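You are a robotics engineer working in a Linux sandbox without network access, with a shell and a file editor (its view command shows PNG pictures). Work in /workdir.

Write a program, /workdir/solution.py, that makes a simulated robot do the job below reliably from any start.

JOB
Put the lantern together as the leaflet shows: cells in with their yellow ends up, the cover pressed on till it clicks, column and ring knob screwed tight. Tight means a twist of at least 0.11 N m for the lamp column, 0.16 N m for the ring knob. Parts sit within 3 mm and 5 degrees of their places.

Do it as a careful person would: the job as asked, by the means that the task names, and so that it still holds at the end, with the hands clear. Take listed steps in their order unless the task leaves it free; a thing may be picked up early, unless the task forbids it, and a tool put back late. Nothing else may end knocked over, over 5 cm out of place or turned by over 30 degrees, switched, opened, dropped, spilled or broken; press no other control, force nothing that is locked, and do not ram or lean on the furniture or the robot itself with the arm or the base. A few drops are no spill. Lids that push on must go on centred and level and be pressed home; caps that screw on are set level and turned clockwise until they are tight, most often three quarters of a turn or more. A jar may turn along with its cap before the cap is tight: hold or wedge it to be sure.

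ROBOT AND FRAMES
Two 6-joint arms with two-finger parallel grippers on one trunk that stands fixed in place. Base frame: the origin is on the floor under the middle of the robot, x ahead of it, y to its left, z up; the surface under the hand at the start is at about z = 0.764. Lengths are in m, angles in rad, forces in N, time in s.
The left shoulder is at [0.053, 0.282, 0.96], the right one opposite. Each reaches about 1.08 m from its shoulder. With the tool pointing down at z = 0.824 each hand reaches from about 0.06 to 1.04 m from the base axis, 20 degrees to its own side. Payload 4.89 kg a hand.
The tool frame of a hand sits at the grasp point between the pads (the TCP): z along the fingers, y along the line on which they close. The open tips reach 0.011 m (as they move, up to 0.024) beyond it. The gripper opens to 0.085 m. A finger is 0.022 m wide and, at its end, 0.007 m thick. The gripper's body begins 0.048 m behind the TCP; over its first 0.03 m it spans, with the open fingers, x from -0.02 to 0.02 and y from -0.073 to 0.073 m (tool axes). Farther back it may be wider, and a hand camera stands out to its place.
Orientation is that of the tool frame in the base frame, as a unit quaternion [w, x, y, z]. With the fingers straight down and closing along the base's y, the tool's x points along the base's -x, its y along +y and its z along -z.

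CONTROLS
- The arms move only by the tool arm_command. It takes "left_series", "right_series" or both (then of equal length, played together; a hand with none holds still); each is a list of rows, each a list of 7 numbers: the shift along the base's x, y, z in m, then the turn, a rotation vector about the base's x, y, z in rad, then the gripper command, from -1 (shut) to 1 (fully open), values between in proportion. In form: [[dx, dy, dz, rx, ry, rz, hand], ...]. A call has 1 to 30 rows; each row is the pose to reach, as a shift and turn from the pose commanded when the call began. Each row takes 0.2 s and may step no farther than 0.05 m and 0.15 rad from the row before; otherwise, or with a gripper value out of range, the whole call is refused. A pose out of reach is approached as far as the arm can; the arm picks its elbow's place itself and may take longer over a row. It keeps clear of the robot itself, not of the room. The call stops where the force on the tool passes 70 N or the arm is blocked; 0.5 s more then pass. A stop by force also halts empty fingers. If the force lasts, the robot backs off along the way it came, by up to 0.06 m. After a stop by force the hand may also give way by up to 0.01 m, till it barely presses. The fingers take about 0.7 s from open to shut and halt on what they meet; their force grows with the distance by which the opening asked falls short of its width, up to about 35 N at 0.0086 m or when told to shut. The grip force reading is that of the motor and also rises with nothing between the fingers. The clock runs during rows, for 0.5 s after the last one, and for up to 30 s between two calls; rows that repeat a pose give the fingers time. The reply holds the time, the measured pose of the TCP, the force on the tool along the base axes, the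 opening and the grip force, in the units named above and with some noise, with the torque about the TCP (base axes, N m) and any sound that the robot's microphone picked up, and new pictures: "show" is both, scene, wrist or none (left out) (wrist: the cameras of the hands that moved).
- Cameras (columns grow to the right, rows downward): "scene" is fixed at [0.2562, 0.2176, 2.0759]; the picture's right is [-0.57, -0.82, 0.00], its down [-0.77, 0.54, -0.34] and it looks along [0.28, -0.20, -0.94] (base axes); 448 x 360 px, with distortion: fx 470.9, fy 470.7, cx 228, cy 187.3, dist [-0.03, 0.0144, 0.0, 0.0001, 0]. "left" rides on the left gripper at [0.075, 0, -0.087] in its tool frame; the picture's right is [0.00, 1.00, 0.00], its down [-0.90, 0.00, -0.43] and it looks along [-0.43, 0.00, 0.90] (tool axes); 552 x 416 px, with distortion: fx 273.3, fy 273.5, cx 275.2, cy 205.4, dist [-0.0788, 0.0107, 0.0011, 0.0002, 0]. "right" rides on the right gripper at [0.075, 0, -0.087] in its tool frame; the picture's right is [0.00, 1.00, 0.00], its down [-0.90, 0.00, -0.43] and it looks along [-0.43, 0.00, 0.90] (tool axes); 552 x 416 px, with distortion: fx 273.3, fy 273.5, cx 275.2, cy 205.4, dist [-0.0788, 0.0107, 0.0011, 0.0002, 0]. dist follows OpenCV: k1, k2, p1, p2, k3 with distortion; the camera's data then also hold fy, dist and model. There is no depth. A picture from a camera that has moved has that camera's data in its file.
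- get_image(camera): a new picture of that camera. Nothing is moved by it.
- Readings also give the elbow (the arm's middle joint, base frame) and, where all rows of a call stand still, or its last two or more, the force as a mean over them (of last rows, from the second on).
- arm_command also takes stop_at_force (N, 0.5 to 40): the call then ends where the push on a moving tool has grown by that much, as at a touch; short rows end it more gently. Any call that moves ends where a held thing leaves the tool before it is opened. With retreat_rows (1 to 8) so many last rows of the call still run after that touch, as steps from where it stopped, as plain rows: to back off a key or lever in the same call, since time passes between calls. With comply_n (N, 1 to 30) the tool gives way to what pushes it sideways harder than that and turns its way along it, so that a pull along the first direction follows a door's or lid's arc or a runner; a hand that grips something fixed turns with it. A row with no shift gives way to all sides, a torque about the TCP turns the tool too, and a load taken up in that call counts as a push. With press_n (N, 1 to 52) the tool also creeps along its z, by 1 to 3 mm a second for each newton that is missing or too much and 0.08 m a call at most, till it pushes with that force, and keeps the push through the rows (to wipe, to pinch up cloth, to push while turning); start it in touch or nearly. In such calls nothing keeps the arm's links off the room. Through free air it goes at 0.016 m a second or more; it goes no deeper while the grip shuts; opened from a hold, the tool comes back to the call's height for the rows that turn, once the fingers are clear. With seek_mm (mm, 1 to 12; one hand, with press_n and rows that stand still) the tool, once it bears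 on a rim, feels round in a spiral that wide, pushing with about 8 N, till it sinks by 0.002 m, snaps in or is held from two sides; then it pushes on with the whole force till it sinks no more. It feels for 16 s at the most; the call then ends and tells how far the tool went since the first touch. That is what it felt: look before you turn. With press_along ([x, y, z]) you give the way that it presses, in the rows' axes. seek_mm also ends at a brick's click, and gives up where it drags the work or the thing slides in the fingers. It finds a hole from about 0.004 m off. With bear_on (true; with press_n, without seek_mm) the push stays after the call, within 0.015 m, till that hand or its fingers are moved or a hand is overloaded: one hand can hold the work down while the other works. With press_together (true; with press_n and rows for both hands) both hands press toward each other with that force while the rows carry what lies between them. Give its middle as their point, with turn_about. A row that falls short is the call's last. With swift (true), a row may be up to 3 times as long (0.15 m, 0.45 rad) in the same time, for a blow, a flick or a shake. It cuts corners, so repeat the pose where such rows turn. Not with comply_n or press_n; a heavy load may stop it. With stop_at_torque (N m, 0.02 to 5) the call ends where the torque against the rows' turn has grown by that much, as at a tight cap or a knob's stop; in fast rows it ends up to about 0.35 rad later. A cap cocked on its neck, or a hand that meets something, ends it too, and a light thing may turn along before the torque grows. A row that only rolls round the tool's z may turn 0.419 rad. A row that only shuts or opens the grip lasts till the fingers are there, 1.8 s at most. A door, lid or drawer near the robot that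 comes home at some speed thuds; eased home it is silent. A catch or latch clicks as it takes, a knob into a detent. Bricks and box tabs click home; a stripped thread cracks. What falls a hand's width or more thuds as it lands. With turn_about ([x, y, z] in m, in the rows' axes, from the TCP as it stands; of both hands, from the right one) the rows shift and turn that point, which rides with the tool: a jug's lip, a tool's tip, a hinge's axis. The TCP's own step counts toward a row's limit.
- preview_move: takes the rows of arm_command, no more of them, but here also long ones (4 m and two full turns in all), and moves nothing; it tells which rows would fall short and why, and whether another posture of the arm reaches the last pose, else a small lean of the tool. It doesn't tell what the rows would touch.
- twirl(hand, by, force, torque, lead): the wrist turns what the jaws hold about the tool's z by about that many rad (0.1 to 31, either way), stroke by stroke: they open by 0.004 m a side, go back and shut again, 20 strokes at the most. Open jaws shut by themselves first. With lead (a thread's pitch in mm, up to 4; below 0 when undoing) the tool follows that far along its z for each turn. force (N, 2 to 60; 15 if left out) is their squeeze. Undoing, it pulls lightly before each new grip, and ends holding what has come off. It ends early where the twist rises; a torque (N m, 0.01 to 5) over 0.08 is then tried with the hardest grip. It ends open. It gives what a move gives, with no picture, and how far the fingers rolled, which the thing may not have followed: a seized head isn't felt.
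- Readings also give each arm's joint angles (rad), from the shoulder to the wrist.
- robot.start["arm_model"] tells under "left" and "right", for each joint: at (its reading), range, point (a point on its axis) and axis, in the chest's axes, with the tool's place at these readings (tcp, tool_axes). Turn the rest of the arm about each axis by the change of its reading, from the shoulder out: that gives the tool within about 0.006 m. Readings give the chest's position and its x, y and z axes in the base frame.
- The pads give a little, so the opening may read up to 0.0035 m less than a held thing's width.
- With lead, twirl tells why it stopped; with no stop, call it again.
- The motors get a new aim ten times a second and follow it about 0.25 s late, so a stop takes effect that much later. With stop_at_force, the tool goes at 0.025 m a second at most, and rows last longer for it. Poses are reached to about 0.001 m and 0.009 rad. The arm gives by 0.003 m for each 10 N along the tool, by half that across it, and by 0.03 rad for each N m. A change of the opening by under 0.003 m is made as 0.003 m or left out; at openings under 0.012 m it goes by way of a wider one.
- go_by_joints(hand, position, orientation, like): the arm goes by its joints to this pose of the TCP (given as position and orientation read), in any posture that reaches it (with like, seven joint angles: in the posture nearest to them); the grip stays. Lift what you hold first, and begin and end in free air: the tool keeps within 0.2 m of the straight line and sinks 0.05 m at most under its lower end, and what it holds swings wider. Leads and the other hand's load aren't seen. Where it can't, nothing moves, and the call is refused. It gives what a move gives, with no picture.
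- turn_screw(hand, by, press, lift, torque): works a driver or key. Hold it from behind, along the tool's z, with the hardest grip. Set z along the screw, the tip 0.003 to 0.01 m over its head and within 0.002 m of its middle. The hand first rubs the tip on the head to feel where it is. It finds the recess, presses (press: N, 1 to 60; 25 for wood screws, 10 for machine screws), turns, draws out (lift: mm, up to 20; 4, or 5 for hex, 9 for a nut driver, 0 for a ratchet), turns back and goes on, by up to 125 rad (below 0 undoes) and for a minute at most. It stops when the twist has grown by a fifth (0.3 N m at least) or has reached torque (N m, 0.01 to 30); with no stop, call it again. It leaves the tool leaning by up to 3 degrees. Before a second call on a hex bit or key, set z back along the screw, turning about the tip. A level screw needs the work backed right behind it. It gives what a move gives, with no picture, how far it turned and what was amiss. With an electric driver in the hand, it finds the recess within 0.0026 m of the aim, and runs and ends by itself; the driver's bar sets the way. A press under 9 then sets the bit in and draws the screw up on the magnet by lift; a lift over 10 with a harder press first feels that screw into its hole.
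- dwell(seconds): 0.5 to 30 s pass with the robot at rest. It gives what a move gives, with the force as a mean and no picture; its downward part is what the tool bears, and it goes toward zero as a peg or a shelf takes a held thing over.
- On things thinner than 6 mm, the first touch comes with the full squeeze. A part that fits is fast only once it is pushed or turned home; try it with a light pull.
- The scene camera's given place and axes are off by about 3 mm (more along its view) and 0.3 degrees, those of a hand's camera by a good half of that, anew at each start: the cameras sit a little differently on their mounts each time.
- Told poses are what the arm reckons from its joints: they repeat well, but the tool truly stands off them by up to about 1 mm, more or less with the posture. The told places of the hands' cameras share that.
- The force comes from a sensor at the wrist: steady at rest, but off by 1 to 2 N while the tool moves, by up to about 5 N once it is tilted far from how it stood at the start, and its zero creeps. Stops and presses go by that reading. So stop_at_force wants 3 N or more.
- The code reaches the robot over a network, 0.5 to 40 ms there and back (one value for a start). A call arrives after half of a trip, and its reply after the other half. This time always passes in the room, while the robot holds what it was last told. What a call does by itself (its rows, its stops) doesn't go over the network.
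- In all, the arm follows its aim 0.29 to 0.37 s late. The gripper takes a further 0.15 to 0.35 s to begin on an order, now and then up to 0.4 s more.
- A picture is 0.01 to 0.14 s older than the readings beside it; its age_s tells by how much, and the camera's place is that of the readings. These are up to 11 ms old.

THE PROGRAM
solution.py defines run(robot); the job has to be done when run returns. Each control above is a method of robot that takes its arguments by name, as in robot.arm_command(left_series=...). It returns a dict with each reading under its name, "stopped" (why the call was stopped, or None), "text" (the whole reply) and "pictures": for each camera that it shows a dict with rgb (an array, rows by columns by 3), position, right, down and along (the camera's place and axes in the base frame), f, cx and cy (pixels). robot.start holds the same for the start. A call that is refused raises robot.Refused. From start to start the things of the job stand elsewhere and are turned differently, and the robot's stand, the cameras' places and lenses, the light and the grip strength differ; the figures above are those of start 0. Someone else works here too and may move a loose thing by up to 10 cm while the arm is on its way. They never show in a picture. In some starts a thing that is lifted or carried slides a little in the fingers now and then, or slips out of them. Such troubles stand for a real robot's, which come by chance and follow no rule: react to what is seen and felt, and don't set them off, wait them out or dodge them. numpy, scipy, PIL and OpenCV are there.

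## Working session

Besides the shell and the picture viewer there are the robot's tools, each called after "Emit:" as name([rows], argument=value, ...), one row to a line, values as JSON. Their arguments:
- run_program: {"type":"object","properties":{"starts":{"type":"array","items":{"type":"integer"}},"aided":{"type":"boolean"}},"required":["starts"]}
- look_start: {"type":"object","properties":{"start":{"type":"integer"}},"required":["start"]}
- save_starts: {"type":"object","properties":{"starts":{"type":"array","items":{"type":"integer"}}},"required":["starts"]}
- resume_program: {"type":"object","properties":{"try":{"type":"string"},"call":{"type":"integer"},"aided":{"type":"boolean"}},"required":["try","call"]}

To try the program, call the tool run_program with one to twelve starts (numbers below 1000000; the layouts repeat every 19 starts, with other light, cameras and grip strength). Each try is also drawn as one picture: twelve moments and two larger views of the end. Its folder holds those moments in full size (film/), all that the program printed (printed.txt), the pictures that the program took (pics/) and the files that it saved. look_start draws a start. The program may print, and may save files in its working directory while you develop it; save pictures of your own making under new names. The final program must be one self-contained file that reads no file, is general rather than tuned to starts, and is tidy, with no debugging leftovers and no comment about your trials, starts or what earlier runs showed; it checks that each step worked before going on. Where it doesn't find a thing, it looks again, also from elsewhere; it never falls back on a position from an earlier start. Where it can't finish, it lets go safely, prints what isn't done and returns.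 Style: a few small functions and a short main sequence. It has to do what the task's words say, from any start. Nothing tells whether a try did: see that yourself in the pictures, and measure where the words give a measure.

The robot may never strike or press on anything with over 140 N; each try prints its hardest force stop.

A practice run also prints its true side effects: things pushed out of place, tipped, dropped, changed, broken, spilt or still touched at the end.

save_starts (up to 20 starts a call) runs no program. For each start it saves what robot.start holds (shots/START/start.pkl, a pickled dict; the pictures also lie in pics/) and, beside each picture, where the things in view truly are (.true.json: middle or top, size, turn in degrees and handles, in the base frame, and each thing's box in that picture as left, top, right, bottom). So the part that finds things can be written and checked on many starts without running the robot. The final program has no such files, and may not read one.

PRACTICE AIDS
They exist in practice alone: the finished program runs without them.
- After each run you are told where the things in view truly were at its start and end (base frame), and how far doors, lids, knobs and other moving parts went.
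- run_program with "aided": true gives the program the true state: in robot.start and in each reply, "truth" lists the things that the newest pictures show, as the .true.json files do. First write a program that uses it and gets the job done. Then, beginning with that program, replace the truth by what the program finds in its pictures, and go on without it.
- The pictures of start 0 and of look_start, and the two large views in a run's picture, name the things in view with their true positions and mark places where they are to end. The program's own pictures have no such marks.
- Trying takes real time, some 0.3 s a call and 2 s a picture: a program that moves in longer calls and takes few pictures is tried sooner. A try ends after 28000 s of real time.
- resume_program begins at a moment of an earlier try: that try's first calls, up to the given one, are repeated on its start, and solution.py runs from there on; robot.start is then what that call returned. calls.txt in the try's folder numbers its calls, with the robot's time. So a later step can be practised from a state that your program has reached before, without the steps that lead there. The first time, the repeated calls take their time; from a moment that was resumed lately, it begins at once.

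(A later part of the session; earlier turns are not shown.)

```bash
cd /workdir && ls && wc -l src/* && cat src/1_shapes.py src/2_vision.py
```

```text
__pycache__
dev
mk.sh
pics
runs
shots
solution.py
src
start0
tmp
  193 src/1_shapes.py
  209 src/2_vision.py
  261 src/3_search.py
  203 src/4_arms.py
  186 src/5_bench.py
  169 src/6_plans.py
  298 src/7_skills.py
 1519 total
"""Assembles the camping lantern: cells, cover, column, cone, globe, hood, ring knob."""
import itertools
from contextlib import contextmanager
from dataclasses import dataclass, replace
from functools import cached_property

import cv2
import numpy as np
from scipy.ndimage import maximum_filter
from scipy.spatial import cKDTree
from scipy.spatial.transform import Rotation

# ---------------------------------------------------------------- geometry

UP = np.array([0.0, 0.0, 1.0])
DOWN = np.diag([-1.0, 1.0, -1.0])
TABLE_Z = 0.764
BOARD_Z = TABLE_Z + 0.008
BOARD_HALF = np.array([0.165, 0.3])
HOLDERS = [((-0.083, 0.196), (0.021, 0.072)), ((0.07, -0.14), (0.025, 0.025))]  # on the board: middle, half size


def unit(v):
    return v / (np.linalg.norm(v, axis=-1, keepdims=True) + 1e-12)


def turn(rotvec):
    return cv2.Rodrigues(np.array(rotvec, float))[0]


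def heading(angle):
    return np.array([np.cos(angle), np.sin(angle), 0.0])


def swing(a, b):
    """The smallest rotation that takes direction a to direction b."""
    return turn(unit(np.cross(a, b)) * np.arccos(np.clip(a @ b, -1, 1)))


@dataclass
class Pose:
    p: np.ndarray
    R: np.ndarray

    def __matmul__(self, other):
        return Pose(self.p + self.R @ other.p, self.R @ other.R)

    def inverse(self):
        return Pose(-self.R.T @ self.p, self.R.T)

    def world(self, points):
        return np.asarray(points) @ self.R.T + self.p

    def local(self, points):
        return (np.asarray(points) - self.p) @ self.R

    def shifted(self, shift):
        return Pose(self.p + shift, self.R)

    @property
    def axis(self):
        return self.R[:, 2]


def spun(angle):
    return Pose(np.zeros(3), turn(UP * angle))


def upright(xy, z, yaw=0.0):
    return Pose(np.array([xy[0], xy[1], z]), turn(UP * yaw))


# ---------------------------------------------------------------- the parts

def circle(count):
    angles = np.linspace(0, 2 * np.pi, count, endpoint=False)
    return np.c_[np.cos(angles), np.sin(angles), np.zeros(count)]


class Shape:
    """A body of revolution, given in mm. Profile and rims are (radius, height), colours (radius, height, name).

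    It is gripped where it is `width` wide, with the fingertips down to `lowest` and the tool at one of
    the `leans`. A part that may lie on its side is then gripped at the `lying_grips`, best at the first.
    """

    def __init__(self, name, profile, rims, colours, width=0.0, lowest=0.0, leans=(), lying_grips=(),
                 bore=0.0, holes=(), ring=None, clear=False):
        self.name, self.leans, self.clear, self.rolls = name, leans, clear, bool(lying_grips)
        self.profile, self.rims, self.holes = (np.array(table) / 1000 for table in (profile, rims, holes))
        self.width, self.lowest, self.bore, *self.lying_grips = np.array([width, lowest, bore, *lying_grips]) / 1000
        self.colours = [((circle(8) * r + UP * h) / 1000, colour) for r, h, colour in colours]
        self.radius, self.length = self.profile.max(axis=0)
        self.drums = [tuple(corner) for corner in self.profile[1:]]
        edges = [*zip(self.profile, self.profile[1:]), (self.profile[-1], (self.bore, self.length))]
        self.ring = None if ring is None else np.array(ring) / 1000
        if ring:
            self.length = self.ring.sum()
            self.drums.append((self.radius, self.length))
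            edges.append(((self.radius, self.ring[0]), (0.005, self.length)))
        levels = np.vstack([np.linspace(a, b, int(np.hypot(*np.subtract(b, a)) / 0.006) + 2) for a, b in edges])
        self.skin = np.vstack([circle(int(r / 0.001) + 3) * r + UP * h for r, h in levels])

    def radius_at(self, height):
        return np.interp(height, self.profile[:, 1], self.profile[:, 0])


SOCKETS = 24 * circle(3)[:, :2]
BASE = Shape("base", [(47.8, 0), (47.8, 39.5), (43.3, 39.6), (43.3, 47), (42, 48)],
             [(47.5, 7.5), (47.9, 15.9), (47.8, 39.7), (43.2, 47.1)], [(39, 45, "red")],
             holes=[(*s, 47.9, 9.8) for s in SOCKETS])
CELL = Shape("cell", [(9.1, 0), (9.1, 64)], [(9.2, 1.7), (9.2, 52.6), (8.6, 64.2), (5, 64.2)],
             [(4, 12, "blue"), (4, 28, "blue"), (4, 57, "yellow")],
             width=18, lowest=46, leans=(0, 0.25, -0.25, 0.45), lying_grips=(36, 10, 54))
COVER = Shape("cover", [(47.7, 0), (47.7, 34), (45, 37), (24.8, 37.1), (24.8, 48), (4, 49), (4, 61)],
              [(47.6, 0.2), (47.6, 34), (44.9, 37.4), (24.6, 38.5), (24.6, 48.4), (3.9, 50.2), (4, 60.6)],
              [(38, 25, "dark")],
              width=49, lowest=39, leans=(0, 0.25, -0.25, 0.45))
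COLUMN = Shape("column", [(12, 0), (12, 78.5), (10, 80), (3.9, 80.1), (3.9, 112), (3, 114)],
               [(12, 1), (12, 78.7), (3.9, 80.7), (3, 114.2)], [(6, h, "pale") for h in (35, 50, 70)],
               width=24, lowest=58, leans=(0,), lying_grips=(50, 10, 96))
CONE = Shape("cone", [(22.3, 0), (22.3, 8.3), (15.4, 18)],
             [(22.2, 0.2), (15.4, 18.2), (12.2, 18.3), (12.4, 1.4)], [(14, 18, "grey")],
             width=44.5, lowest=2, leans=(0.7, -0.7), bore=12.4)
GLOBE = Shape("globe", [(27.8, 0), (27.8, 95)], [(27.8, 0.2), (27.9, 95.2)],
              [(22, h, "pale") for h in (25, 50, 75)],
              width=56, lowest=67, leans=(0, 0.25, 0.45, 0.65), lying_grips=(60, 8, 87), bore=25.5, clear=True)
HOOD = Shape("hood", [(45, 0), (45.8, 2.5), (15.7, 15), (15.7, 25.9)],
             [(46, 2.5), (16, 15), (15.6, 24.5), (4.4, 25.9)], [(36, 5, "red")],
             width=32, lowest=17.5, leans=(0, 0.25, -0.25, 0.45))
KNOB = Shape("knob", [(13.3, 0), (13.3, 19)], [(13, 0.1), (13.3, 18.3), (4.9, 0.1)],
             [(7, 6, "dark"), (7, 14, "dark")],
             width=27.5, lowest=4, leans=(0,), lying_grips=(7.7,), ring=(28.5, 12.2, 2.9))


FOUND, SEEN, SURE = 0.2, 0.25, 0.36  # scores: the share of a part's outline that lies on edges in the pictures


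@dataclass(eq=False)
class Part:
    shape: Shape
    pose: Pose
    score: float = 0.0

    @property
    def middle(self):
        return self.pose.p + self.pose.axis * self.shape.length / 2

    @property
    def skin(self):
        return self.pose.world(self.shape.skin)

    @property
    def lying(self):
        return abs(self.pose.axis[2]) < 0.7

    @property
    def sure(self):
        return self.score > (SEEN if self.shape.clear else SURE)

    def apart_from(self, parts):
        return distance_to(parts, self.middle) > self.shape.radius / 2


def distance_to(parts, points):
    """The distance of points from the nearest of the parts, each taken as a stack of cylinders."""
    best = np.full(np.shape(points)[:-1], 1.0)
    for part in parts:
        q = part.pose.local(points)
        r, h = np.hypot(q[..., 0], q[..., 1]), q[..., 2]
        for radius, height in part.shape.drums:
            side, end = r - radius, np.maximum(-h, h - height)
            outside = np.hypot(np.maximum(side, 0), np.maximum(end, 0))
            best = np.minimum(best, outside + np.minimum(np.maximum(side, end), 0))
    return best


def tip_depth(gap):
    """How far the fingertips reach beyond the TCP at this opening."""
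    return np.sqrt(0.0571 ** 2 - (gap / 2 - 0.0054) ** 2) - 0.0324


def gripper_boxes(gap):
    """Low and high corners of the gripper's boxes in the tool frame: pads, fingers, links, palm."""
    g, t = gap / 2, tip_depth(gap)
    sides = [((-0.011, g, t - 0.038), (0.011, g + 0.007, t)),
             ((-0.011, g + 0.006, t - 0.045), (0.011, g + 0.015, t - 0.007)),
             ((-0.019, g + 0.002, -0.06), (0.019, g + 0.03, t - 0.038))]
    boxes = [box for lo, hi in sides for box in ((lo, hi), ((lo[0], -hi[1], lo[2]), (hi[0], -lo[1], hi[2])))]
    wide = max(g + 0.031, 0.06)
    return np.array(boxes + [((-0.02, -wide, -0.095), (0.02, wide, -0.048))])


# ---------------------------------------------------------------- pictures

ORIENTATIONS = 8
TABLECLOTH = np.array([196, 180, 177])


def colour_gains(rgb):
    """Gains that take out a camera's cast and exposure; what is bright in a wide view is mostly tablecloth."""
    pixels = cv2.blur(np.asarray(rgb, np.float32), (5, 5)).reshape(-1, 3)
    pixels = pixels[pixels.max(axis=1) < 248]
    level = pixels.sum(axis=1)
    return TABLECLOTH / np.median(pixels[level > np.percentile(level, 70)], axis=0)


class View:
    """A hand camera's picture, with the places of the camera and of the gripper in it."""

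    def __init__(self, picture, gains, tool, gap):
        self.tool, self.boxes, self.lens = tool, gripper_boxes(gap), picture
        axes = np.array([picture["right"], picture["down"], picture["along"]], float).T
        self.told = self.camera = Pose(np.array(picture["position"], float), axes)
        self.rgb = np.asarray(picture["rgb"] * gains, np.float32)
        opponent = np.array([[2.2, -2.2, 0], [0, -1.3, 1.3], [1 / 3, 1 / 3, 1 / 3]], np.float32)
        self.image = cv2.GaussianBlur(self.rgb @ opponent.T, (0, 0), 0.7)

    @cached_property
    def colours(self):
        return colour_maps(self.rgb)

    @cached_property
    def edges(self):
        return edge_maps(self.image)

    def project(self, points, camera=None):
        q = (camera or self.camera).local(points)
        x, y = np.clip(q[:, :2] / np.maximum(q[:, 2:], 1e-3), -1.6, 1.6).T
        k1, k2, p1, p2, k3 = self.lens["dist"]
        r = x * x + y * y
        gain = 1 + r * (k1 + r * (k2 + r * k3))
        u = x * gain + 2 * p1 * x * y + p2 * (r + 2 * x * x)
        v = y * gain + p1 * (r + 2 * y * y) + 2 * p2 * x * y
        return np.c_[u * self.lens["f"] + self.lens["cx"], v * self.lens["fy"] + self.lens["cy"]]

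    def sees(self, points, parts=()):
        """Which points lie in the picture and behind neither the gripper nor the parts."""
        pixels = self.project(points)
        seen = ((pixels > 5) & (pixels < np.array(self.image.shape[1::-1]) - 6)).all(axis=1)
        eye = self.tool.local(self.camera.p)
        rays = self.tool.local(points) - eye + 1e-9
        low, high = (self.boxes - eye).transpose(1, 2, 0)[..., None] / rays.T[:, None]
        enter, leave = np.minimum(low, high).max(axis=0), np.maximum(low, high).min(axis=0)
        seen &= ~((enter < leave) & (enter < 1)).any(axis=0)
        for part in parts:
            seen[seen] = ~hidden_by(part, points[seen], self.camera.p)
        return seen


def colour_maps(rgb):
    """Masks of the scene's colours. Wood and tablecloth share one tint; grey things fall short of it."""
    log = np.log(cv2.GaussianBlur(rgb, (0, 0), 1.0) + 8)
    red, blue, light = log[..., 0] - log[..., 1], log[..., 2] - log[..., 1], log.mean(axis=2)
    wood = (blue < -0.2) & (blue > -0.6) & (red > 0.12) & (red < 0.45)
    tint = cv2.GaussianBlur(red + 0.53 * blue, (0, 0), 1.1)
    tint -= np.median(tint[wood] if wood.mean() > 0.03 else tint)
    plain = (red > -0.25) & (blue > -0.5)
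    dark = light < np.percentile(light[:len(light) * 6 // 10], 75) - 0.55
    return {"red": red > 0.8, "blue": (red < -0.25) & (blue > 0), "yellow": (blue < -0.42) & (tint < -0.07),
            "dark": plain & dark & (red < 0.17), "grey": plain & (tint < -0.03), "pale": plain & ~dark & (tint < -0.03),
            "wood": wood, "foreign": tint < -0.05}


def edge_maps(image):
    """For each direction, how clearly an edge runs across it at each pixel (0 to 1)."""
    image = cv2.GaussianBlur(image, (0, 0), 0.7)
    level = cv2.GaussianBlur(image[..., 2], (0, 0), 2.5) + 30
    gx, gy = (cv2.Sobel(image, cv2.CV_32F, *d) / 8 for d in ((1, 0), (0, 1)))
    xx, xy, yy = ((a * b).sum(axis=2) / level ** 2 for a, b in ((gx, gx), (gx, gy), (gy, gy)))
    angles = np.arange(ORIENTATIONS) * np.pi / ORIENTATIONS
    across = np.sqrt(np.abs([xx * c * c + 2 * xy * c * s + yy * s * s
                             for c, s in zip(np.cos(angles).tolist(), np.sin(angles).tolist())]))
    excess = np.maximum(across - 1.5 * np.roll(across, ORIENTATIONS // 2, axis=0), 0)
    return (excess ** 2 / (excess ** 2 + 0.02 ** 2)).astype(np.float16)


def hidden_by(part, points, eye):
    """Which points a part hides from the eye."""
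    shape = part.shape
    start, size = part.pose.local(points), np.hypot(shape.radius, shape.length / 2)
    rays, to_middle = unit(part.pose.local(eye) - start), UP * shape.length / 2 - start
    nearest = (to_middle * rays).sum(axis=1)
    hidden = ((to_middle ** 2).sum(axis=1) - nearest ** 2 < size ** 2) & (not shape.clear)
    if hidden.any():
        first, last = (np.maximum(nearest[hidden, None] + end, 0.001) for end in (-size, size))
        steps = first + (last - first) * np.linspace(0, 1, 28) ** 1.5
        q = start[hidden, None] + steps[..., None] * rays[hidden, None]
        r, h = np.hypot(q[..., 0], q[..., 1]), q[..., 2]
        depth = np.minimum.reduce([h, shape.profile[-1, 1] - h, shape.radius_at(h) - r, r - shape.bore])
        hidden[hidden] = (depth > 5e-4).any(axis=1)
    return hidden


def outline(shape, eye):
    """Points and tangents of the rims and silhouettes seen from the eye, in the part's frame."""
    points, tangents = [], []

    def ring_of(radius):
        out = circle(int(np.clip(radius * 2000, 12, 64)))
        return out, out[:, [1, 0, 2]] * [-1, 1, 0]

    for x, y, h, r in [(0, 0, h, r) for r, h in shape.rims] + list(shape.holes):
        out, along = ring_of(r)
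        points.append(out * r + [x, y, h])
        tangents.append(along)
    for (r0, h0), (r1, h1) in zip(shape.profile, shape.profile[1:]):
        if h1 - h0 < 0.005:
            continue
        cosine = (r0 + (r1 - r0) / (h1 - h0) * (eye[2] - h0)) / (np.hypot(*eye[:2]) + 1e-9)
        for side in (-1, 1) if abs(cosine) < 1 else ():
            out = heading(np.arctan2(eye[1], eye[0]) + side * np.arccos(cosine))
            line = np.linspace(out * r0 + UP * h0, out * r1 + UP * h1, int((h1 - h0) / 0.003) + 2)[1:-1]
            points.append(line)
            tangents.append(np.tile(unit(out * (r1 - r0) + UP * (h1 - h0)), (len(line), 1)))
    if shape.ring is not None:
        h, r, tube = shape.ring
        out, around = circle(28)[:, None, [0, 2, 1]], circle(14)
        normals = out * around[:, :1] + around[:, 1:2] * [0, 1, 0]
        surface = out * r + UP * h + tube * normals
        grazed = np.abs((normals * unit(surface - eye)).sum(axis=2)) < 0.22
        grazed &= ((normals * out).sum(axis=2) > -0.3) | (abs(unit(eye - UP * h)[1]) > 0.3)
        points.append(surface[grazed])
        tangents.append(unit(np.cross(normals, surface - eye))[grazed])
    return np.vstack(points), np.vstack(tangents)


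def contour(view, part, others):
    """The visible outline: its points in the part's frame, their pixels and their normals."""
    points, tangents = outline(part.shape, part.pose.local(view.camera.p))
    world = part.pose.world(points)
    keep = view.sees(world, [part, *others])
    pixels = view.project(world[keep])
    along = unit(view.project(part.pose.world(points + tangents * 1e-4)[keep]) - pixels)
    return points[keep], pixels, along[:, ::-1] * [1, -1]


def nearest_edges(view, shape, pixels, normals, reach):
    """For each pixel the offset along its normal to the likeliest edge, and that edge's strength."""
    offsets = np.arange(-reach - 1, reach + 1.01, 0.5)
    grid = (pixels[:, None] + offsets[:, None] * normals[:, None]).astype(np.float32)
    aside = (normals[:, None, ::-1] * [1, -1]).astype(np.float32)
    lines = sum(cv2.remap(view.image, grid + k * aside, None, cv2.INTER_CUBIC) for k in (-1, 0, 1)) / 3
    slope = np.linalg.norm(lines[:, 2:] - lines[:, :-2], axis=2) / (lines[..., 2].mean(axis=1, keepdims=True) + 30)
    before, here, after = slope[:, :-2], slope[:, 1:-1], slope[:, 2:]
    merit = (here > before) * (here >= after) * here / (here + 0.1) * np.exp(-(offsets[2:-2] / reach) ** 2)
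    best = np.arange(len(pixels)), merit.argmax(axis=1)
    bend = np.minimum(before[best] + after[best] - 2 * here[best], -1e-6)
    offset = offsets[2:-2][best[1]] + np.clip(0.25 * (before[best] - after[best]) / bend, -0.25, 0.25)
    return offset, (merit[best] > 0) * here[best] ** 2 / (here[best] ** 2 + (0.025 if shape.clear else 0.05) ** 2)


def adjust(model, sigma, views, others=(), reaches=(3, 2.5, 2, 1.5, 1.5)):
    """Fits parameters x to the pictures' edges; model(x) gives parts and a correction of the camera."""
    sigma, x = np.array(sigma, float), np.zeros(len(sigma))
    for reach in reaches:
        parts, fix = model(x)
        matches = []
        for view, (k, part) in itertools.product(views, enumerate(parts)):
            if fix is not None:
                view.camera = view.told @ fix
            points, pixels, normals = contour(view, part, [*others, *parts[:k], *parts[k + 1:]])
            if len(points):
                offset, strength = nearest_edges(view, part.shape, pixels, normals, reach)
                matches.append((view, k, points, pixels + offset[:, None] * normals, normals, strength))
        if not matches:
            break

        def misfit(x):
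            parts, fix = model(x)
            return np.concatenate([((view.project(parts[k].pose.world(points), fix and view.told @ fix) - edge)
                                    * normals).sum(axis=1) for view, k, points, edge, normals, _ in matches])

        error, strength = misfit(x), np.concatenate([m[-1] for m in matches])
        jacobian = np.array([(misfit(x + 0.01 * d) - error) / 0.01 for d in np.diag(sigma)]).T
        step = np.zeros(len(x))
        for _ in range(5):
            weight = strength / (1 + ((error + jacobian @ step) / (0.3 * reach)) ** 2) ** 2
            step = -np.linalg.solve(jacobian.T * weight @ jacobian + np.eye(len(x)),
                                    jacobian.T @ (weight * error) + x / sigma)
        x = x + step * sigma
    return x


def moved(part, x, axes=np.eye(3), pivot=None):
    """The part shifted by x[:3] and tipped by x[3:6] in these axes, and spun about its own by x[6]."""
    pivot = part.middle if pivot is None else pivot
    tip = turn(axes @ x[3:6])
    return Part(part.shape, Pose(pivot + tip @ (part.pose.p - pivot) + axes @ x[:3], tip @ part.pose.R @ turn(UP * x[6])))


def support(parts, views, others=()):
    """The share of the parts' visible outlines that lies on an edge."""
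    good, count = 0.0, 0
    for view, part in itertools.product(views, parts):
        points, pixels, normals = contour(view, part, [other for other in (*parts, *others) if other is not part])
        if len(points):
            offset, strength = nearest_edges(view, part.shape, pixels, normals, 1.5)
            good, count = good + (strength * np.exp(-(offset / 0.8) ** 2)).sum(), count + len(points)
    return good / (count + 10)
```

```bash
cd /workdir && cat src/3_search.py src/4_arms.py
```

```text
# ---------------------------------------------------------------- finding things

GRID = 0.004
LEAFLET_HALF = 0.21
LEVEL = np.eye(3)[:2]


def table_grid(z, centre=(0.72, 0.0), half=(0.36, 0.6)):
    x, y = np.meshgrid(*[np.arange(c - h, c + h, GRID) for c, h in zip(centre, half)], indexing="ij")
    return np.dstack([x, y, np.full_like(x, z)])


def colour_share(views, colours, points, others=()):
    """For each point, the share of the views that show one of these colours there."""
    flat = points.reshape(-1, 3)
    hits, seen = np.zeros(len(flat)), np.zeros(len(flat))
    for view in views:
        visible = view.sees(flat, others)
        u, v = np.round(view.project(flat[visible])).astype(int).T
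        hits[visible] += np.any([view.colours[c][v, u] for c in colours], axis=0)
        seen += visible
    return (hits / np.maximum(seen, 1)).reshape(points.shape[:-1])


def solid(mask, size=3):
    return cv2.morphologyEx(mask.astype(np.uint8), cv2.MORPH_OPEN, np.ones((size, size)))


def find_board(views):
    """The pose of the board's top, x across it and away from the robot."""
    grid = table_grid(BOARD_Z)
    count, labels, stats, _ = cv2.connectedComponentsWithStats(solid(colour_share(views, ["wood"], grid) > 0.5))
    if count < 2:
        return None
    points = grid[labels == 1 + stats[1:, cv2.CC_STAT_AREA].argmax()]
    centre, size, angle = cv2.minAreaRect(points[:, :2].astype(np.float32))
    if np.abs(np.sort(size) - 2 * BOARD_HALF).max() > 0.04:
        return None
    return upright(centre, BOARD_Z, np.radians((angle + 45) % 90 - 45))


def find_leaflet(views, board):
    """The pose of the leaflet that leans behind the board: at the middle of its foot, z up the sheet."""
    sheet = board @ Pose(np.array([BOARD_HALF[0] + 0.02, 0, TABLE_Z - BOARD_Z]), turn([0, 0.5, 0]))
    across = np.arange(-0.4, 0.4, GRID)
    paper = colour_share(views, ["grey"], sheet.world([[(0, y, z) for y in across] for z in (0.008, 0.02, 0.035)]))
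    fit = np.convolve(paper.mean(axis=0) - 0.4, np.ones(int(2 * LEAFLET_HALF / GRID)), "same")
    return sheet.shifted(sheet.R[:, 1] * across[fit.argmax()])


class Table:
    """What stays where it is: the board with its holders, the leaflet, the things beside the board."""

    def __init__(self):
        self.board, self.leaflet, self.clutter = None, None, np.zeros((0, 3))

    def find(self, views):
        board = self.board = find_board(views)
        if not board:
            return False
        self.leaflet = find_leaflet(views, board)
        sheet = [(0, y, z) for y in np.linspace(-1, 1, 38) * (LEAFLET_HALF + 0.01) for z in np.arange(0, 0.31, 0.012)]
        holders = [table_grid(0.016, middle, half).reshape(-1, 3) for middle, half in HOLDERS]
        grid = table_grid(BOARD_Z + 0.016, board.p[:2] + [0.03, 0], BOARD_HALF + [0.13, 0.28])
        far = (self.beyond_edge(grid)[..., 1] > 0.09) | (board.local(grid)[..., 0] > BOARD_HALF[0] + 0.07)
        beside = solid(colour_share(views, ["foreign"], grid) > 0.6) * far
        beside = grid[::2, ::2][beside[::2, ::2] > 0]
        self.clutter = np.vstack([self.leaflet.world(sheet), *map(board.world, holders), beside, beside + UP * 0.035])
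        return True

    def beyond_edge(self, points):
        """How far points lie outside the board's edges, along its x and y."""
        return np.abs(self.board.local(points)[..., :2]) - BOARD_HALF if self.board else -BOARD_HALF

    def floor(self, points, margin=0.0):
        return np.where(self.beyond_edge(points).max(axis=-1) < margin, BOARD_Z, TABLE_Z)

    def floors(self, spot):
        """The heights at which a thing may stand here: two near the board's edge."""
        return {float(self.floor(spot, margin)) for margin in (-0.01, 0.01)}

    def settled(self, part, tilt=0.03, drop=0.002):
        """The part laid exactly on the nearest floor, or None if it is farther from that than tilt and drop."""
        axis, height = part.pose.axis, part.shape.radius if part.lying else part.shape.length / 2
        z = min((floor + height for floor in self.floors(part.middle)), key=lambda z: abs(z - part.middle[2]))
        level = unit(axis * [1, 1, 0]) if part.lying else UP
        if axis @ level < np.cos(tilt) or abs(z - part.middle[2]) > drop:
            return None
        foot = np.r_[part.middle[:2], z] - level * part.shape.length / 2
        return Part(part.shape, Pose(foot, swing(axis, level) @ part.pose.R), part.score)

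    def behind_leaflet(self, points):
        q = self.leaflet.local(points)
        return (q[..., 0] > 0.005) & (np.abs(q[..., 1]) < LEAFLET_HALF - 0.005)


def lying_at(shape, spot, z, yaw):
    """The pose of a part on its side, with its top toward yaw and its own y upward."""
    R = turn(UP * (yaw + np.pi / 2)) @ turn([np.pi / 2, 0, 0])
    return Pose(upright(spot, z + shape.radius).p - R[:, 2] * shape.length / 2, R)


def attitudes(shape, spot, table):
    """The ways a part may rest with its middle over this spot."""
    board, beyond = table.board, table.beyond_edge(spot)
    spins = {BASE: np.arange(10) * 2 * np.pi / 30, KNOB: np.arange(6) * np.pi / 6}.get(shape, [0.0])
    poses = [upright(spot, z, spin) for z in table.floors(spot) for spin in spins]
    if abs(beyond.max()) < shape.radius + 0.01 and shape.radius > 0.02:
        k = beyond.argmax()
        outward = board.R[:, k] * np.sign(board.local(spot)[k])
        for tilt in (0.0, 0.14, 0.27):
            R = turn(np.cross(UP, outward) * tilt)
            poses.append(Pose(upright(spot, BOARD_Z - 0.006 * tilt).p - R[:, 2] * [1, 1, 0] * shape.length / 2, R))
    if shape.rolls:
        yaws = np.arange(18 if shape.clear else 36) * np.pi / 18
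        poses += [lying_at(shape, spot, z, yaw) for z in table.floors(spot) for yaw in yaws]
    parts = [Part(shape, pose) for pose in poses]
    if shape is KNOB:  # on its side, it may also have rolled, or have tipped over onto its ring
        parts += [moved(part, np.array([0, drop, 0, tip, 0, 0, spin]), part.pose.R) for part in parts if part.lying
                  for drop, tip, spin in ((0, 0, 0.7), (0, 0, -0.7), (-0.0023, 0.38, 0))]
    return parts


def slide_onto_edges(parts, views, span, others=(), axes=LEVEL):
    """The shift along the axes, up to span, that lays the parts' outlines on most edges, and their share."""
    step = 0.0055 * min((np.linalg.norm(view.camera.p - parts[-1].middle) for view in views), default=1.0)
    steps = np.linspace(-span, span, 2 * round(span / step) + 1)
    shifts = np.dstack(np.meshgrid(*[steps] * len(axes))).reshape(-1, len(axes))
    total, count = np.zeros(len(shifts)), 10
    for view, part in itertools.product(views, parts):
        _, pixels, normals = contour(view, part, [other for other in (*parts, *others) if other is not part])
        origin, *ends = view.project(part.middle + np.vstack([np.zeros(3), axes * 0.001]))
        places = pixels + (shifts @ (np.array(ends) - origin) * 1000)[:, None]
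        u, v = np.clip(np.round(places), 0, np.array(view.image.shape[1::-1]) - 1).astype(int).transpose(2, 0, 1)
        bins = np.round(np.arctan2(normals[:, 1], normals[:, 0]) / np.pi * ORIENTATIONS).astype(int) % ORIENTATIONS
        total, count = total + view.edges[bins, v, u].sum(axis=1, dtype=np.float32), count + len(pixels)
    return shifts[total.argmax()] @ axes, total.max() / count


def colour_match(part, views, others):
    """From 0 to 1: the part shows its colours, above all at its top, and they end at its outline."""
    shares = [colour_share(views, [colour], part.pose.world(ring), others).mean() for ring, colour in part.shape.colours]
    spilt = []
    for view in views:
        pixels = view.project(part.skin)
        middle, rays = pixels.mean(axis=0), circle(24)[:, :2]
        corners = pixels[(pixels @ rays.T).argmax(axis=0)]
        around = np.vstack([corners, (corners + np.roll(corners, 1, axis=0)) / 2])
        around = around + 6 * unit(around - middle)
        u, v = np.clip(np.round(around), 0, np.array(view.image.shape[1::-1]) - 1).astype(int).T
        spilt.append(np.any([view.colours[colour][v, u] for _, colour in part.shape.colours], axis=0).mean())
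    return min(0.1 + 1.6 * np.mean(shares), 0.1 + 3 * shares[-1], 1.0) * (1 - np.mean(spilt))


def nudged(part, views, others, span, axes=LEVEL):
    """The part slid onto the edges near it."""
    shift, share = slide_onto_edges([part], views, span, others, axes)
    return Part(part.shape, part.pose.shifted(shift), share)


def refine(part, views, others, height=0.0005, tipping=0.005):
    """The part's pose fitted to the pictures, and scored by its edges."""
    sigma = [0.004, 0.004, height, tipping, tipping, 0.1, 0.3]
    part = moved(part, adjust(lambda x: ([moved(part, x)], None), sigma, views, others, (4, 3, 2.5, 2, 1.5, 1.5)))
    part.score = support([part], views, others)
    return part


def rested(part, views, table, others):
    """The fit near a guess, scored by edges and colours: flat on the floor unless it is clearly propped up."""
    fit = refine(part, views, others, height=0.002, tipping=0.1)
    flat = table.settled(fit, tilt=0.2, drop=0.006)
    flat = flat and refine(flat, views, others)
    if flat and flat.score > 0.85 * fit.score:
        fit = flat
    fit.score *= colour_match(fit, views, others)
    return fit


def best_views(views, spot, others=(), count=3):
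    """The nearest views that show a spot and what is round it."""
    others = [other for other in others if distance_to([other], spot) > 0]
    around = spot + np.array([[0, 0, 0], [0.03, 0, 0.03], [-0.03, 0, 0], [0, 0.03, 0], [0, -0.03, 0]])
    seen = [(-view.sees(around).sum() * view.sees(around[:1], others).sum(), np.linalg.norm(view.camera.p - spot), k)
            for k, view in enumerate(views)]
    return [views[k] for hits, _, k in sorted(seen)[:count] if hits <= -3]


def likely_spots(shape, views, table, others, count=60):
    """Spots on and around the board where the pictures agree on the shape's colours."""
    levels = [(BOARD_Z + max(ring[0, 2] for ring, _ in shape.colours[:2]), 0.6 * shape.radius)]
    levels += [(BOARD_Z - 0.004 + shape.radius, shape.length / 4)] * shape.rolls
    spots = []
    for z, blur in levels:
        grid = table_grid(z, table.board.p[:2] - [0.02, 0], BOARD_HALF + [0.13, 0.16])
        shares = [colour_share(views, [colour], grid, others) for colour in {colour for _, colour in shape.colours}]
        share = sum(shares) * (distance_to(others, grid) > 0.003) * ~table.behind_leaflet(grid + [0.02, 0, 0])
        near, far = (cv2.GaussianBlur(share, (0, 0), k * blur / GRID) for k in (1, 3))
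        merit = (near - 0.7 * far) * np.all([maximum_filter(share, 21) > 0 for share in shares], axis=0)
        peaks = (merit == maximum_filter(merit, 7)) & (merit > 0.04)
        spots += zip(merit[peaks], grid[peaks])
    chosen = []
    for _, spot in sorted(spots, key=lambda s: -s[0]):
        if all(np.linalg.norm((spot - other)[:2]) > 0.012 for other in chosen):
            chosen.append(spot)
    return chosen[:count]


def best_apart(fits, count):
    """The best of the fits that are not the same thing seen twice."""
    found = []
    for fit in sorted(fits, key=lambda fit: -fit.score):
        if fit.score > FOUND and fit.apart_from(found):
            found.append(fit)
    return found[:count]


def search(shape, views, table, others, wanted=1, known=()):
    """The best fits of a shape beside the other parts. Likely spots are tried by the dozen until the fits are sure."""
    fits = list(known)
    for k, spot in enumerate(likely_spots(shape, views, table, others)):
        if k % 12 == 0 and sum(fit.sure for fit in best_apart(fits, wanted)) == wanted:
            break
        near = best_views(views, spot, others)
        guesses = [nudged(part, near[:2], (), 0.015) for part in attitudes(shape, spot, table) if near]
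        guesses = [part for part in guesses if part.score > FOUND / 2
                   and part.apart_from(others) and not table.behind_leaflet(part.skin).any()]
        for part in guesses:
            part.score *= colour_match(part, near[:2], ())
        guesses = sorted((part for part in guesses if part.score > FOUND / 2), key=lambda part: -part.score)
        fits += [rested(part, near, table, others) for part in guesses[:5]]
    return best_apart(fits, wanted)


def placed(stack, x):
    """A stack of parts shifted by x[:3] and turned by x[3] about the axis of the lowest."""
    return [moved(part, np.r_[x[:3], 0, 0, x[3], 0], pivot=stack[0].pose.p) for part in stack]


def fit_stack(stack, views, others=()):
    """The score and the fit of a stack near its place; it is taken to have slid only if that fits clearly better."""
    fits = []
    for shift in (np.zeros(3), slide_onto_edges(stack, views, 0.008, others)[0]):
        start = placed(stack, np.r_[shift, 0])
        fit = placed(start, adjust(lambda x: (placed(start, x), None), [0.003, 0.003, 0.0001, 0.1], views, others))
        fits.append((support(fit, views, others) - 6 * np.linalg.norm(fit[0].pose.p - stack[0].pose.p), fit))
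    return max(fits, key=lambda fit: fit[0])


def relocated(stack, views, board):
    """The stack moved to where on the board it fits best, and then turned."""
    spots = board.world(table_grid(0.0, (0, 0), BOARD_HALF - 0.02)[::5, ::5].reshape(-1, 3))
    shifts = np.c_[spots - stack[0].pose.p, np.zeros(len(spots))]
    for moves, span in ((shifts, 0.011), (np.outer(np.arange(48), [0, 0, 0, np.pi / 24]), 0.003)):
        tries = [placed(stack, move) for move in moves]
        slides = [slide_onto_edges(there, best_views(views, there[0].middle, count=2), span) for there in tries]
        best = np.argmax([share for _, share in slides])
        stack = placed(tries[best], np.r_[slides[best][0], 0])
    return stack


# ---------------------------------------------------------------- the arms

OPEN = 0.085
APPROACH, RELEASE = 0.02, 0.01  # how much wider than a part the fingers open
MAX_ROLL = 2.95
HOUSING = np.array([((-0.034, -0.034, -0.17), (0.034, 0.034, -0.092)),
                    ((-0.052, -0.03, -0.12), (-0.03, 0.03, -0.082)),
                    ((0.03, -0.03, -0.115), (0.1, 0.03, -0.082))])
LINK_RADIUS = 0.045
# The room that is needed and the room that is liked: for the fingers, the rest of the hand, wrist and forearm,
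# the hand beside its own forearm, and the held part.
NEEDED_ROOM = np.repeat([0.0005, 0.004, 0.005, 0.006, 0.003], [4, 6, 4, 1, 1])
LIKED_ROOM = np.repeat([0.008, 0.02, 0.03, 0.012, 0.025], [4, 6, 4, 1, 1])


class Trouble(Exception):
    """A step did not go as planned."""


def tool_frame(bearing, lean=0.0):
    """Fingers down with the camera toward the bearing; a positive lean lowers the camera."""
    return turn(UP * bearing) @ turn([0, lean, 0]) @ np.diag([1.0, -1.0, -1.0])


def hand_points(gap, count):
    """A lattice of points in each box of the hand, in the tool frame."""
    boxes = np.vstack([gripper_boxes(gap), HOUSING])
    shares = np.array(list(itertools.product(np.linspace(0, 1, count), repeat=3)))
    return boxes[:, :1] + shares * (boxes[:, 1:] - boxes[:, :1])


def between(a, b, step=0.04):
    """Poses on the straight way from a to b, a left out."""
    spin = Rotation.from_matrix(b.R @ a.R.T).as_rotvec()
    count = int(max(np.linalg.norm(b.p - a.p) / step, np.linalg.norm(spin) / 0.12)) + 1
    return [Pose(a.p + (b.p - a.p) * t, turn(spin * t) @ a.R) for t in np.arange(1, count + 1) / count]


class Arm:
    """One arm: its readings, its geometry and its plain moves."""

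    def __init__(self, robot, side):
        self.robot, self.side, self.sign = robot, side, {"left": 1, "right": -1}[side]
        self.shoulder = np.array(robot.start["chest position"]) + robot.start["arm_model"][side]["point"][0]
        self.rest = Pose(np.array([0.4, 0.46 * self.sign, 1.08]), DOWN)
        self.grip, self.held, self.heard, self.unloaded = OPEN, None, "", 0.0
        self.camera_fix, self.calibrated = Pose(np.zeros(3), np.eye(3)), False
        self.gains = colour_gains(robot.start["pictures"][side]["rgb"])
        self.read(robot.start)

    def read(self, reply):
        w, *xyz = reply[self.side + "_orientation"]
        self.tool = Pose(np.array(reply[self.side + "_position"]), Rotation.from_quat([*xyz, w]).as_matrix())
        self.gap, self.push, self.twist = (reply[self.side + "_finger_gap"], reply[self.side + "_ft_force"][2],
                                           reply[self.side + "_ft_torque"][2])
        self.text, self.emptied = reply["text"], "left the tool" in reply["text"]
        self.stopped = reply["stopped"] and not self.emptied
        self.heard += "".join(line for line in self.text.splitlines() if line.startswith("heard"))

    def look(self):
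        view = View(self.robot.get_image(camera=self.side)["pictures"][self.side], self.gains, self.tool, self.gap)
        view.arm, view.camera = self, view.told @ self.camera_fix
        return view

    def wrist(self, position, axis):
        """The wrist's centre, the bearing of the arm's plane and the axis on which the hand swivels."""
        centre = position - 0.242 * axis
        x, y, _ = centre - self.shoulder
        bearing = np.arctan2(y, x) + self.sign * np.arcsin(0.1333 / max(np.hypot(x, y), 0.14))
        return centre, bearing, unit(np.cross(axis, heading(bearing + np.pi / 2)))

    def roll(self, tool):
        """The angle of the last joint, about the tool's z."""
        swivel = self.wrist(tool.p, tool.axis)[2]
        return np.arctan2(swivel @ tool.R[:, 1], -swivel @ tool.R[:, 0])

    def links(self, tool):
        """The line through hand, wrist and forearm, and how much farther the arm could stretch."""
        centre, bearing, swivel = self.wrist(tool.p, tool.axis)
        knuckle, out = centre - 0.0997 * swivel, heading(bearing)
        r, h = (knuckle - self.shoulder) @ out, knuckle[2] - self.shoulder[2]
        span = np.hypot(r, h)
        rise = np.arctan2(h, r) + np.arccos(min((0.425 ** 2 + span ** 2 - 0.392 ** 2) / (0.85 * span), 1))
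        elbow = self.shoulder + 0.425 * (out * np.cos(rise) + UP * np.sin(rise))
        line = [tool.p - 0.16 * tool.axis, centre, knuckle, self.shoulder + out * r + UP * h, elbow]
        return np.array(line), min(0.812 - span, r - 0.14)

    def skin(self, tool):
        """Points on the arm, for the other one to keep clear of."""
        line = self.links(tool)[0]
        core = np.vstack([np.linspace(a, b, 6) for a, b in zip(line, line[1:])])
        ball = unit(np.array(list(itertools.product((-1.0, 0.0, 1.0), repeat=3)))) * (LINK_RADIUS + 0.01)
        return np.vstack([(core[:, None] + ball).reshape(-1, 3), tool.world(hand_points(self.gap, 3).reshape(-1, 3))])

    def risk(self, tool, gap, cloud, table, held=None, needed=NEEDED_ROOM):
        """How tight a pose is among these points: 0 with room all round, infinite if it can't be taken."""
        line, slack = self.links(tool)
        if slack < 0 or abs(self.roll(tool)) > MAX_ROLL:
            return np.inf
        corners, near = hand_points(gap, 2), tool.local(cloud)
        near = near[(np.abs(near + UP * 0.07) < 0.135).all(axis=1)]
        apart = np.maximum(np.maximum(corners[:, :1] - near, near - corners[:, -1:]), 0)
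        room = np.sqrt((apart ** 2).sum(axis=2).min(axis=1, initial=1.0))
        corners = tool.world(corners)
        room = list(np.minimum(room, (corners[..., 2] - table.floor(corners, 0.003)).min(axis=1)))
        for a, b in zip(line, line[1:]):
            near = cloud[cloud[:, 2] > min(a[2], b[2]) - 0.08] - a
            near -= np.clip(near @ (b - a) / ((b - a) @ (b - a)), 0, 1)[:, None] * (b - a)
            room.append(min(np.sqrt((near ** 2).sum(axis=1).min(initial=1.0)), b[2] - BOARD_Z) - LINK_RADIUS)
        room += [0.1 * (0.85 - unit(line[3] - line[2]) @ tool.axis), 1.0]
        if held:
            part = Part(held.shape, tool @ held.pose)
            near = cloud[(np.abs(cloud - part.middle) < 0.1).all(axis=1)]
            room[-1] = min(distance_to([part], near).min(initial=1.0), part.skin[:, 2].min() - BOARD_Z)
        if (room < needed).any():
            return np.inf
        return (np.maximum(1 - room / LIKED_ROOM, 0) ** 2).sum() + max(1 - slack / 0.03, 0) ** 2

    def sweep(self, a, b):
        """Poses from a to b that roll the hand the way its last joint allows."""
        rolls, bearings = zip(*[(self.roll(end), self.wrist(end.p, end.axis)[1]) for end in (a, b)])
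        tip = Rotation.from_matrix(swing(a.axis, b.axis)).as_rotvec()
        count = int(max(np.linalg.norm(b.p - a.p) / 0.039,
                        (np.linalg.norm(tip) + np.ptp(rolls) + np.ptp(bearings)) / 0.115)) + 1
        poses = []
        for t in np.arange(1, count + 1) / count:
            position, z = a.p + (b.p - a.p) * t, turn(tip * t) @ a.axis
            x = turn(z * np.interp(t, (0, 1), rolls)) @ -self.wrist(position, z)[2]
            poses.append(Pose(position, np.c_[x, np.cross(z, x), z]))
        return [pose for start, end in zip([a, *poses], poses) for pose in between(start, end)]

    def climb(self, tool, z):
        """Poses from this one straight up to a height, drawn in where the arm is too short for that."""
        poses = [tool]
        while poses[-1].p[2] < z - 0.005:
            pose = poses[-1].shifted(UP * min(z - poses[-1].p[2], 0.035))
            short = np.clip(0.005 - self.links(pose)[1], 0, 0.02)
            poses.append(pose.shifted(unit((self.shoulder - pose.p) * [1, 1, 0]) * 1.2 * short))
        return poses

    def call(self, control, **arguments):
        """Runs one of the robot's controls, and checks that a held part has stayed in the fingers."""
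        gap, held = self.gap, self.held
        try:
            self.read(control(**arguments))
        except self.robot.Refused as refusal:
            raise Trouble(f"a move was refused: {refusal}") from refusal
        if held and (self.emptied or self.gap < 0.003):
            self.held = None
            raise Trouble(f"the {held.shape.name} slipped out of the fingers")
        if held and abs(self.gap - gap) > 0.004:
            raise Trouble(f"the {held.shape.name} turned in the fingers")

    def command(self, rows, **options):
        rows = [[*map(float, row), 2 * self.grip / OPEN - 1] for row in rows]
        self.call(self.robot.arm_command, **{self.side + "_series": rows}, **options)

    def play(self, poses, **options):
        """Runs through the poses; False if the arm was stopped on the way."""
        while poses:
            rows = [np.r_[pose.p - self.tool.p, Rotation.from_matrix(pose.R @ self.tool.R.T).as_rotvec()]
                    for pose in poses[:30]]
            rows = list(itertools.takewhile(lambda row: np.linalg.norm(row[3:]) < 1.9, rows))
            self.command(rows, **options)
            if self.stopped:
                return False
            poses = poses[len(rows):]
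        return True

    def follow(self, poses):
        """Runs through the poses in free air, and mends what is left over at the end."""
        goal = poses[-1]
        if self.play(poses) and np.linalg.norm(self.tool.p - goal.p) > 0.002:
            self.play(between(self.tool, goal))
        if self.stopped or np.linalg.norm(self.tool.p - goal.p) > 0.005:
            raise Trouble(f"the {self.side} hand fell short of its aim")

    def slide(self, goal):
        self.follow(between(self.tool, goal))

    def touch(self, goal, force=5):
        """Goes slowly toward the goal; True if it met something."""
        return not self.play(between(self.tool, goal, 0.01), stop_at_force=force)

    def press(self, force, rows, **options):
        """Pushes down; the push lasts until ease is called."""
        self.unloaded = self.push
        self.command(np.zeros((rows, 6)), press_n=force, press_along=[0, 0, -1], **options)

    def ease(self):
        for _ in range(4):
            if self.push - self.unloaded > 2:
                self.command([[0, 0, 0.0004 * (self.push - self.unloaded), 0, 0, 0]] * 2)

    def set_grip(self, gap):
        self.grip = min(gap, OPEN)
        self.command(np.zeros((1, 6)))

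    def let_go(self):
        self.held = None
        self.set_grip(self.gap + RELEASE)
```

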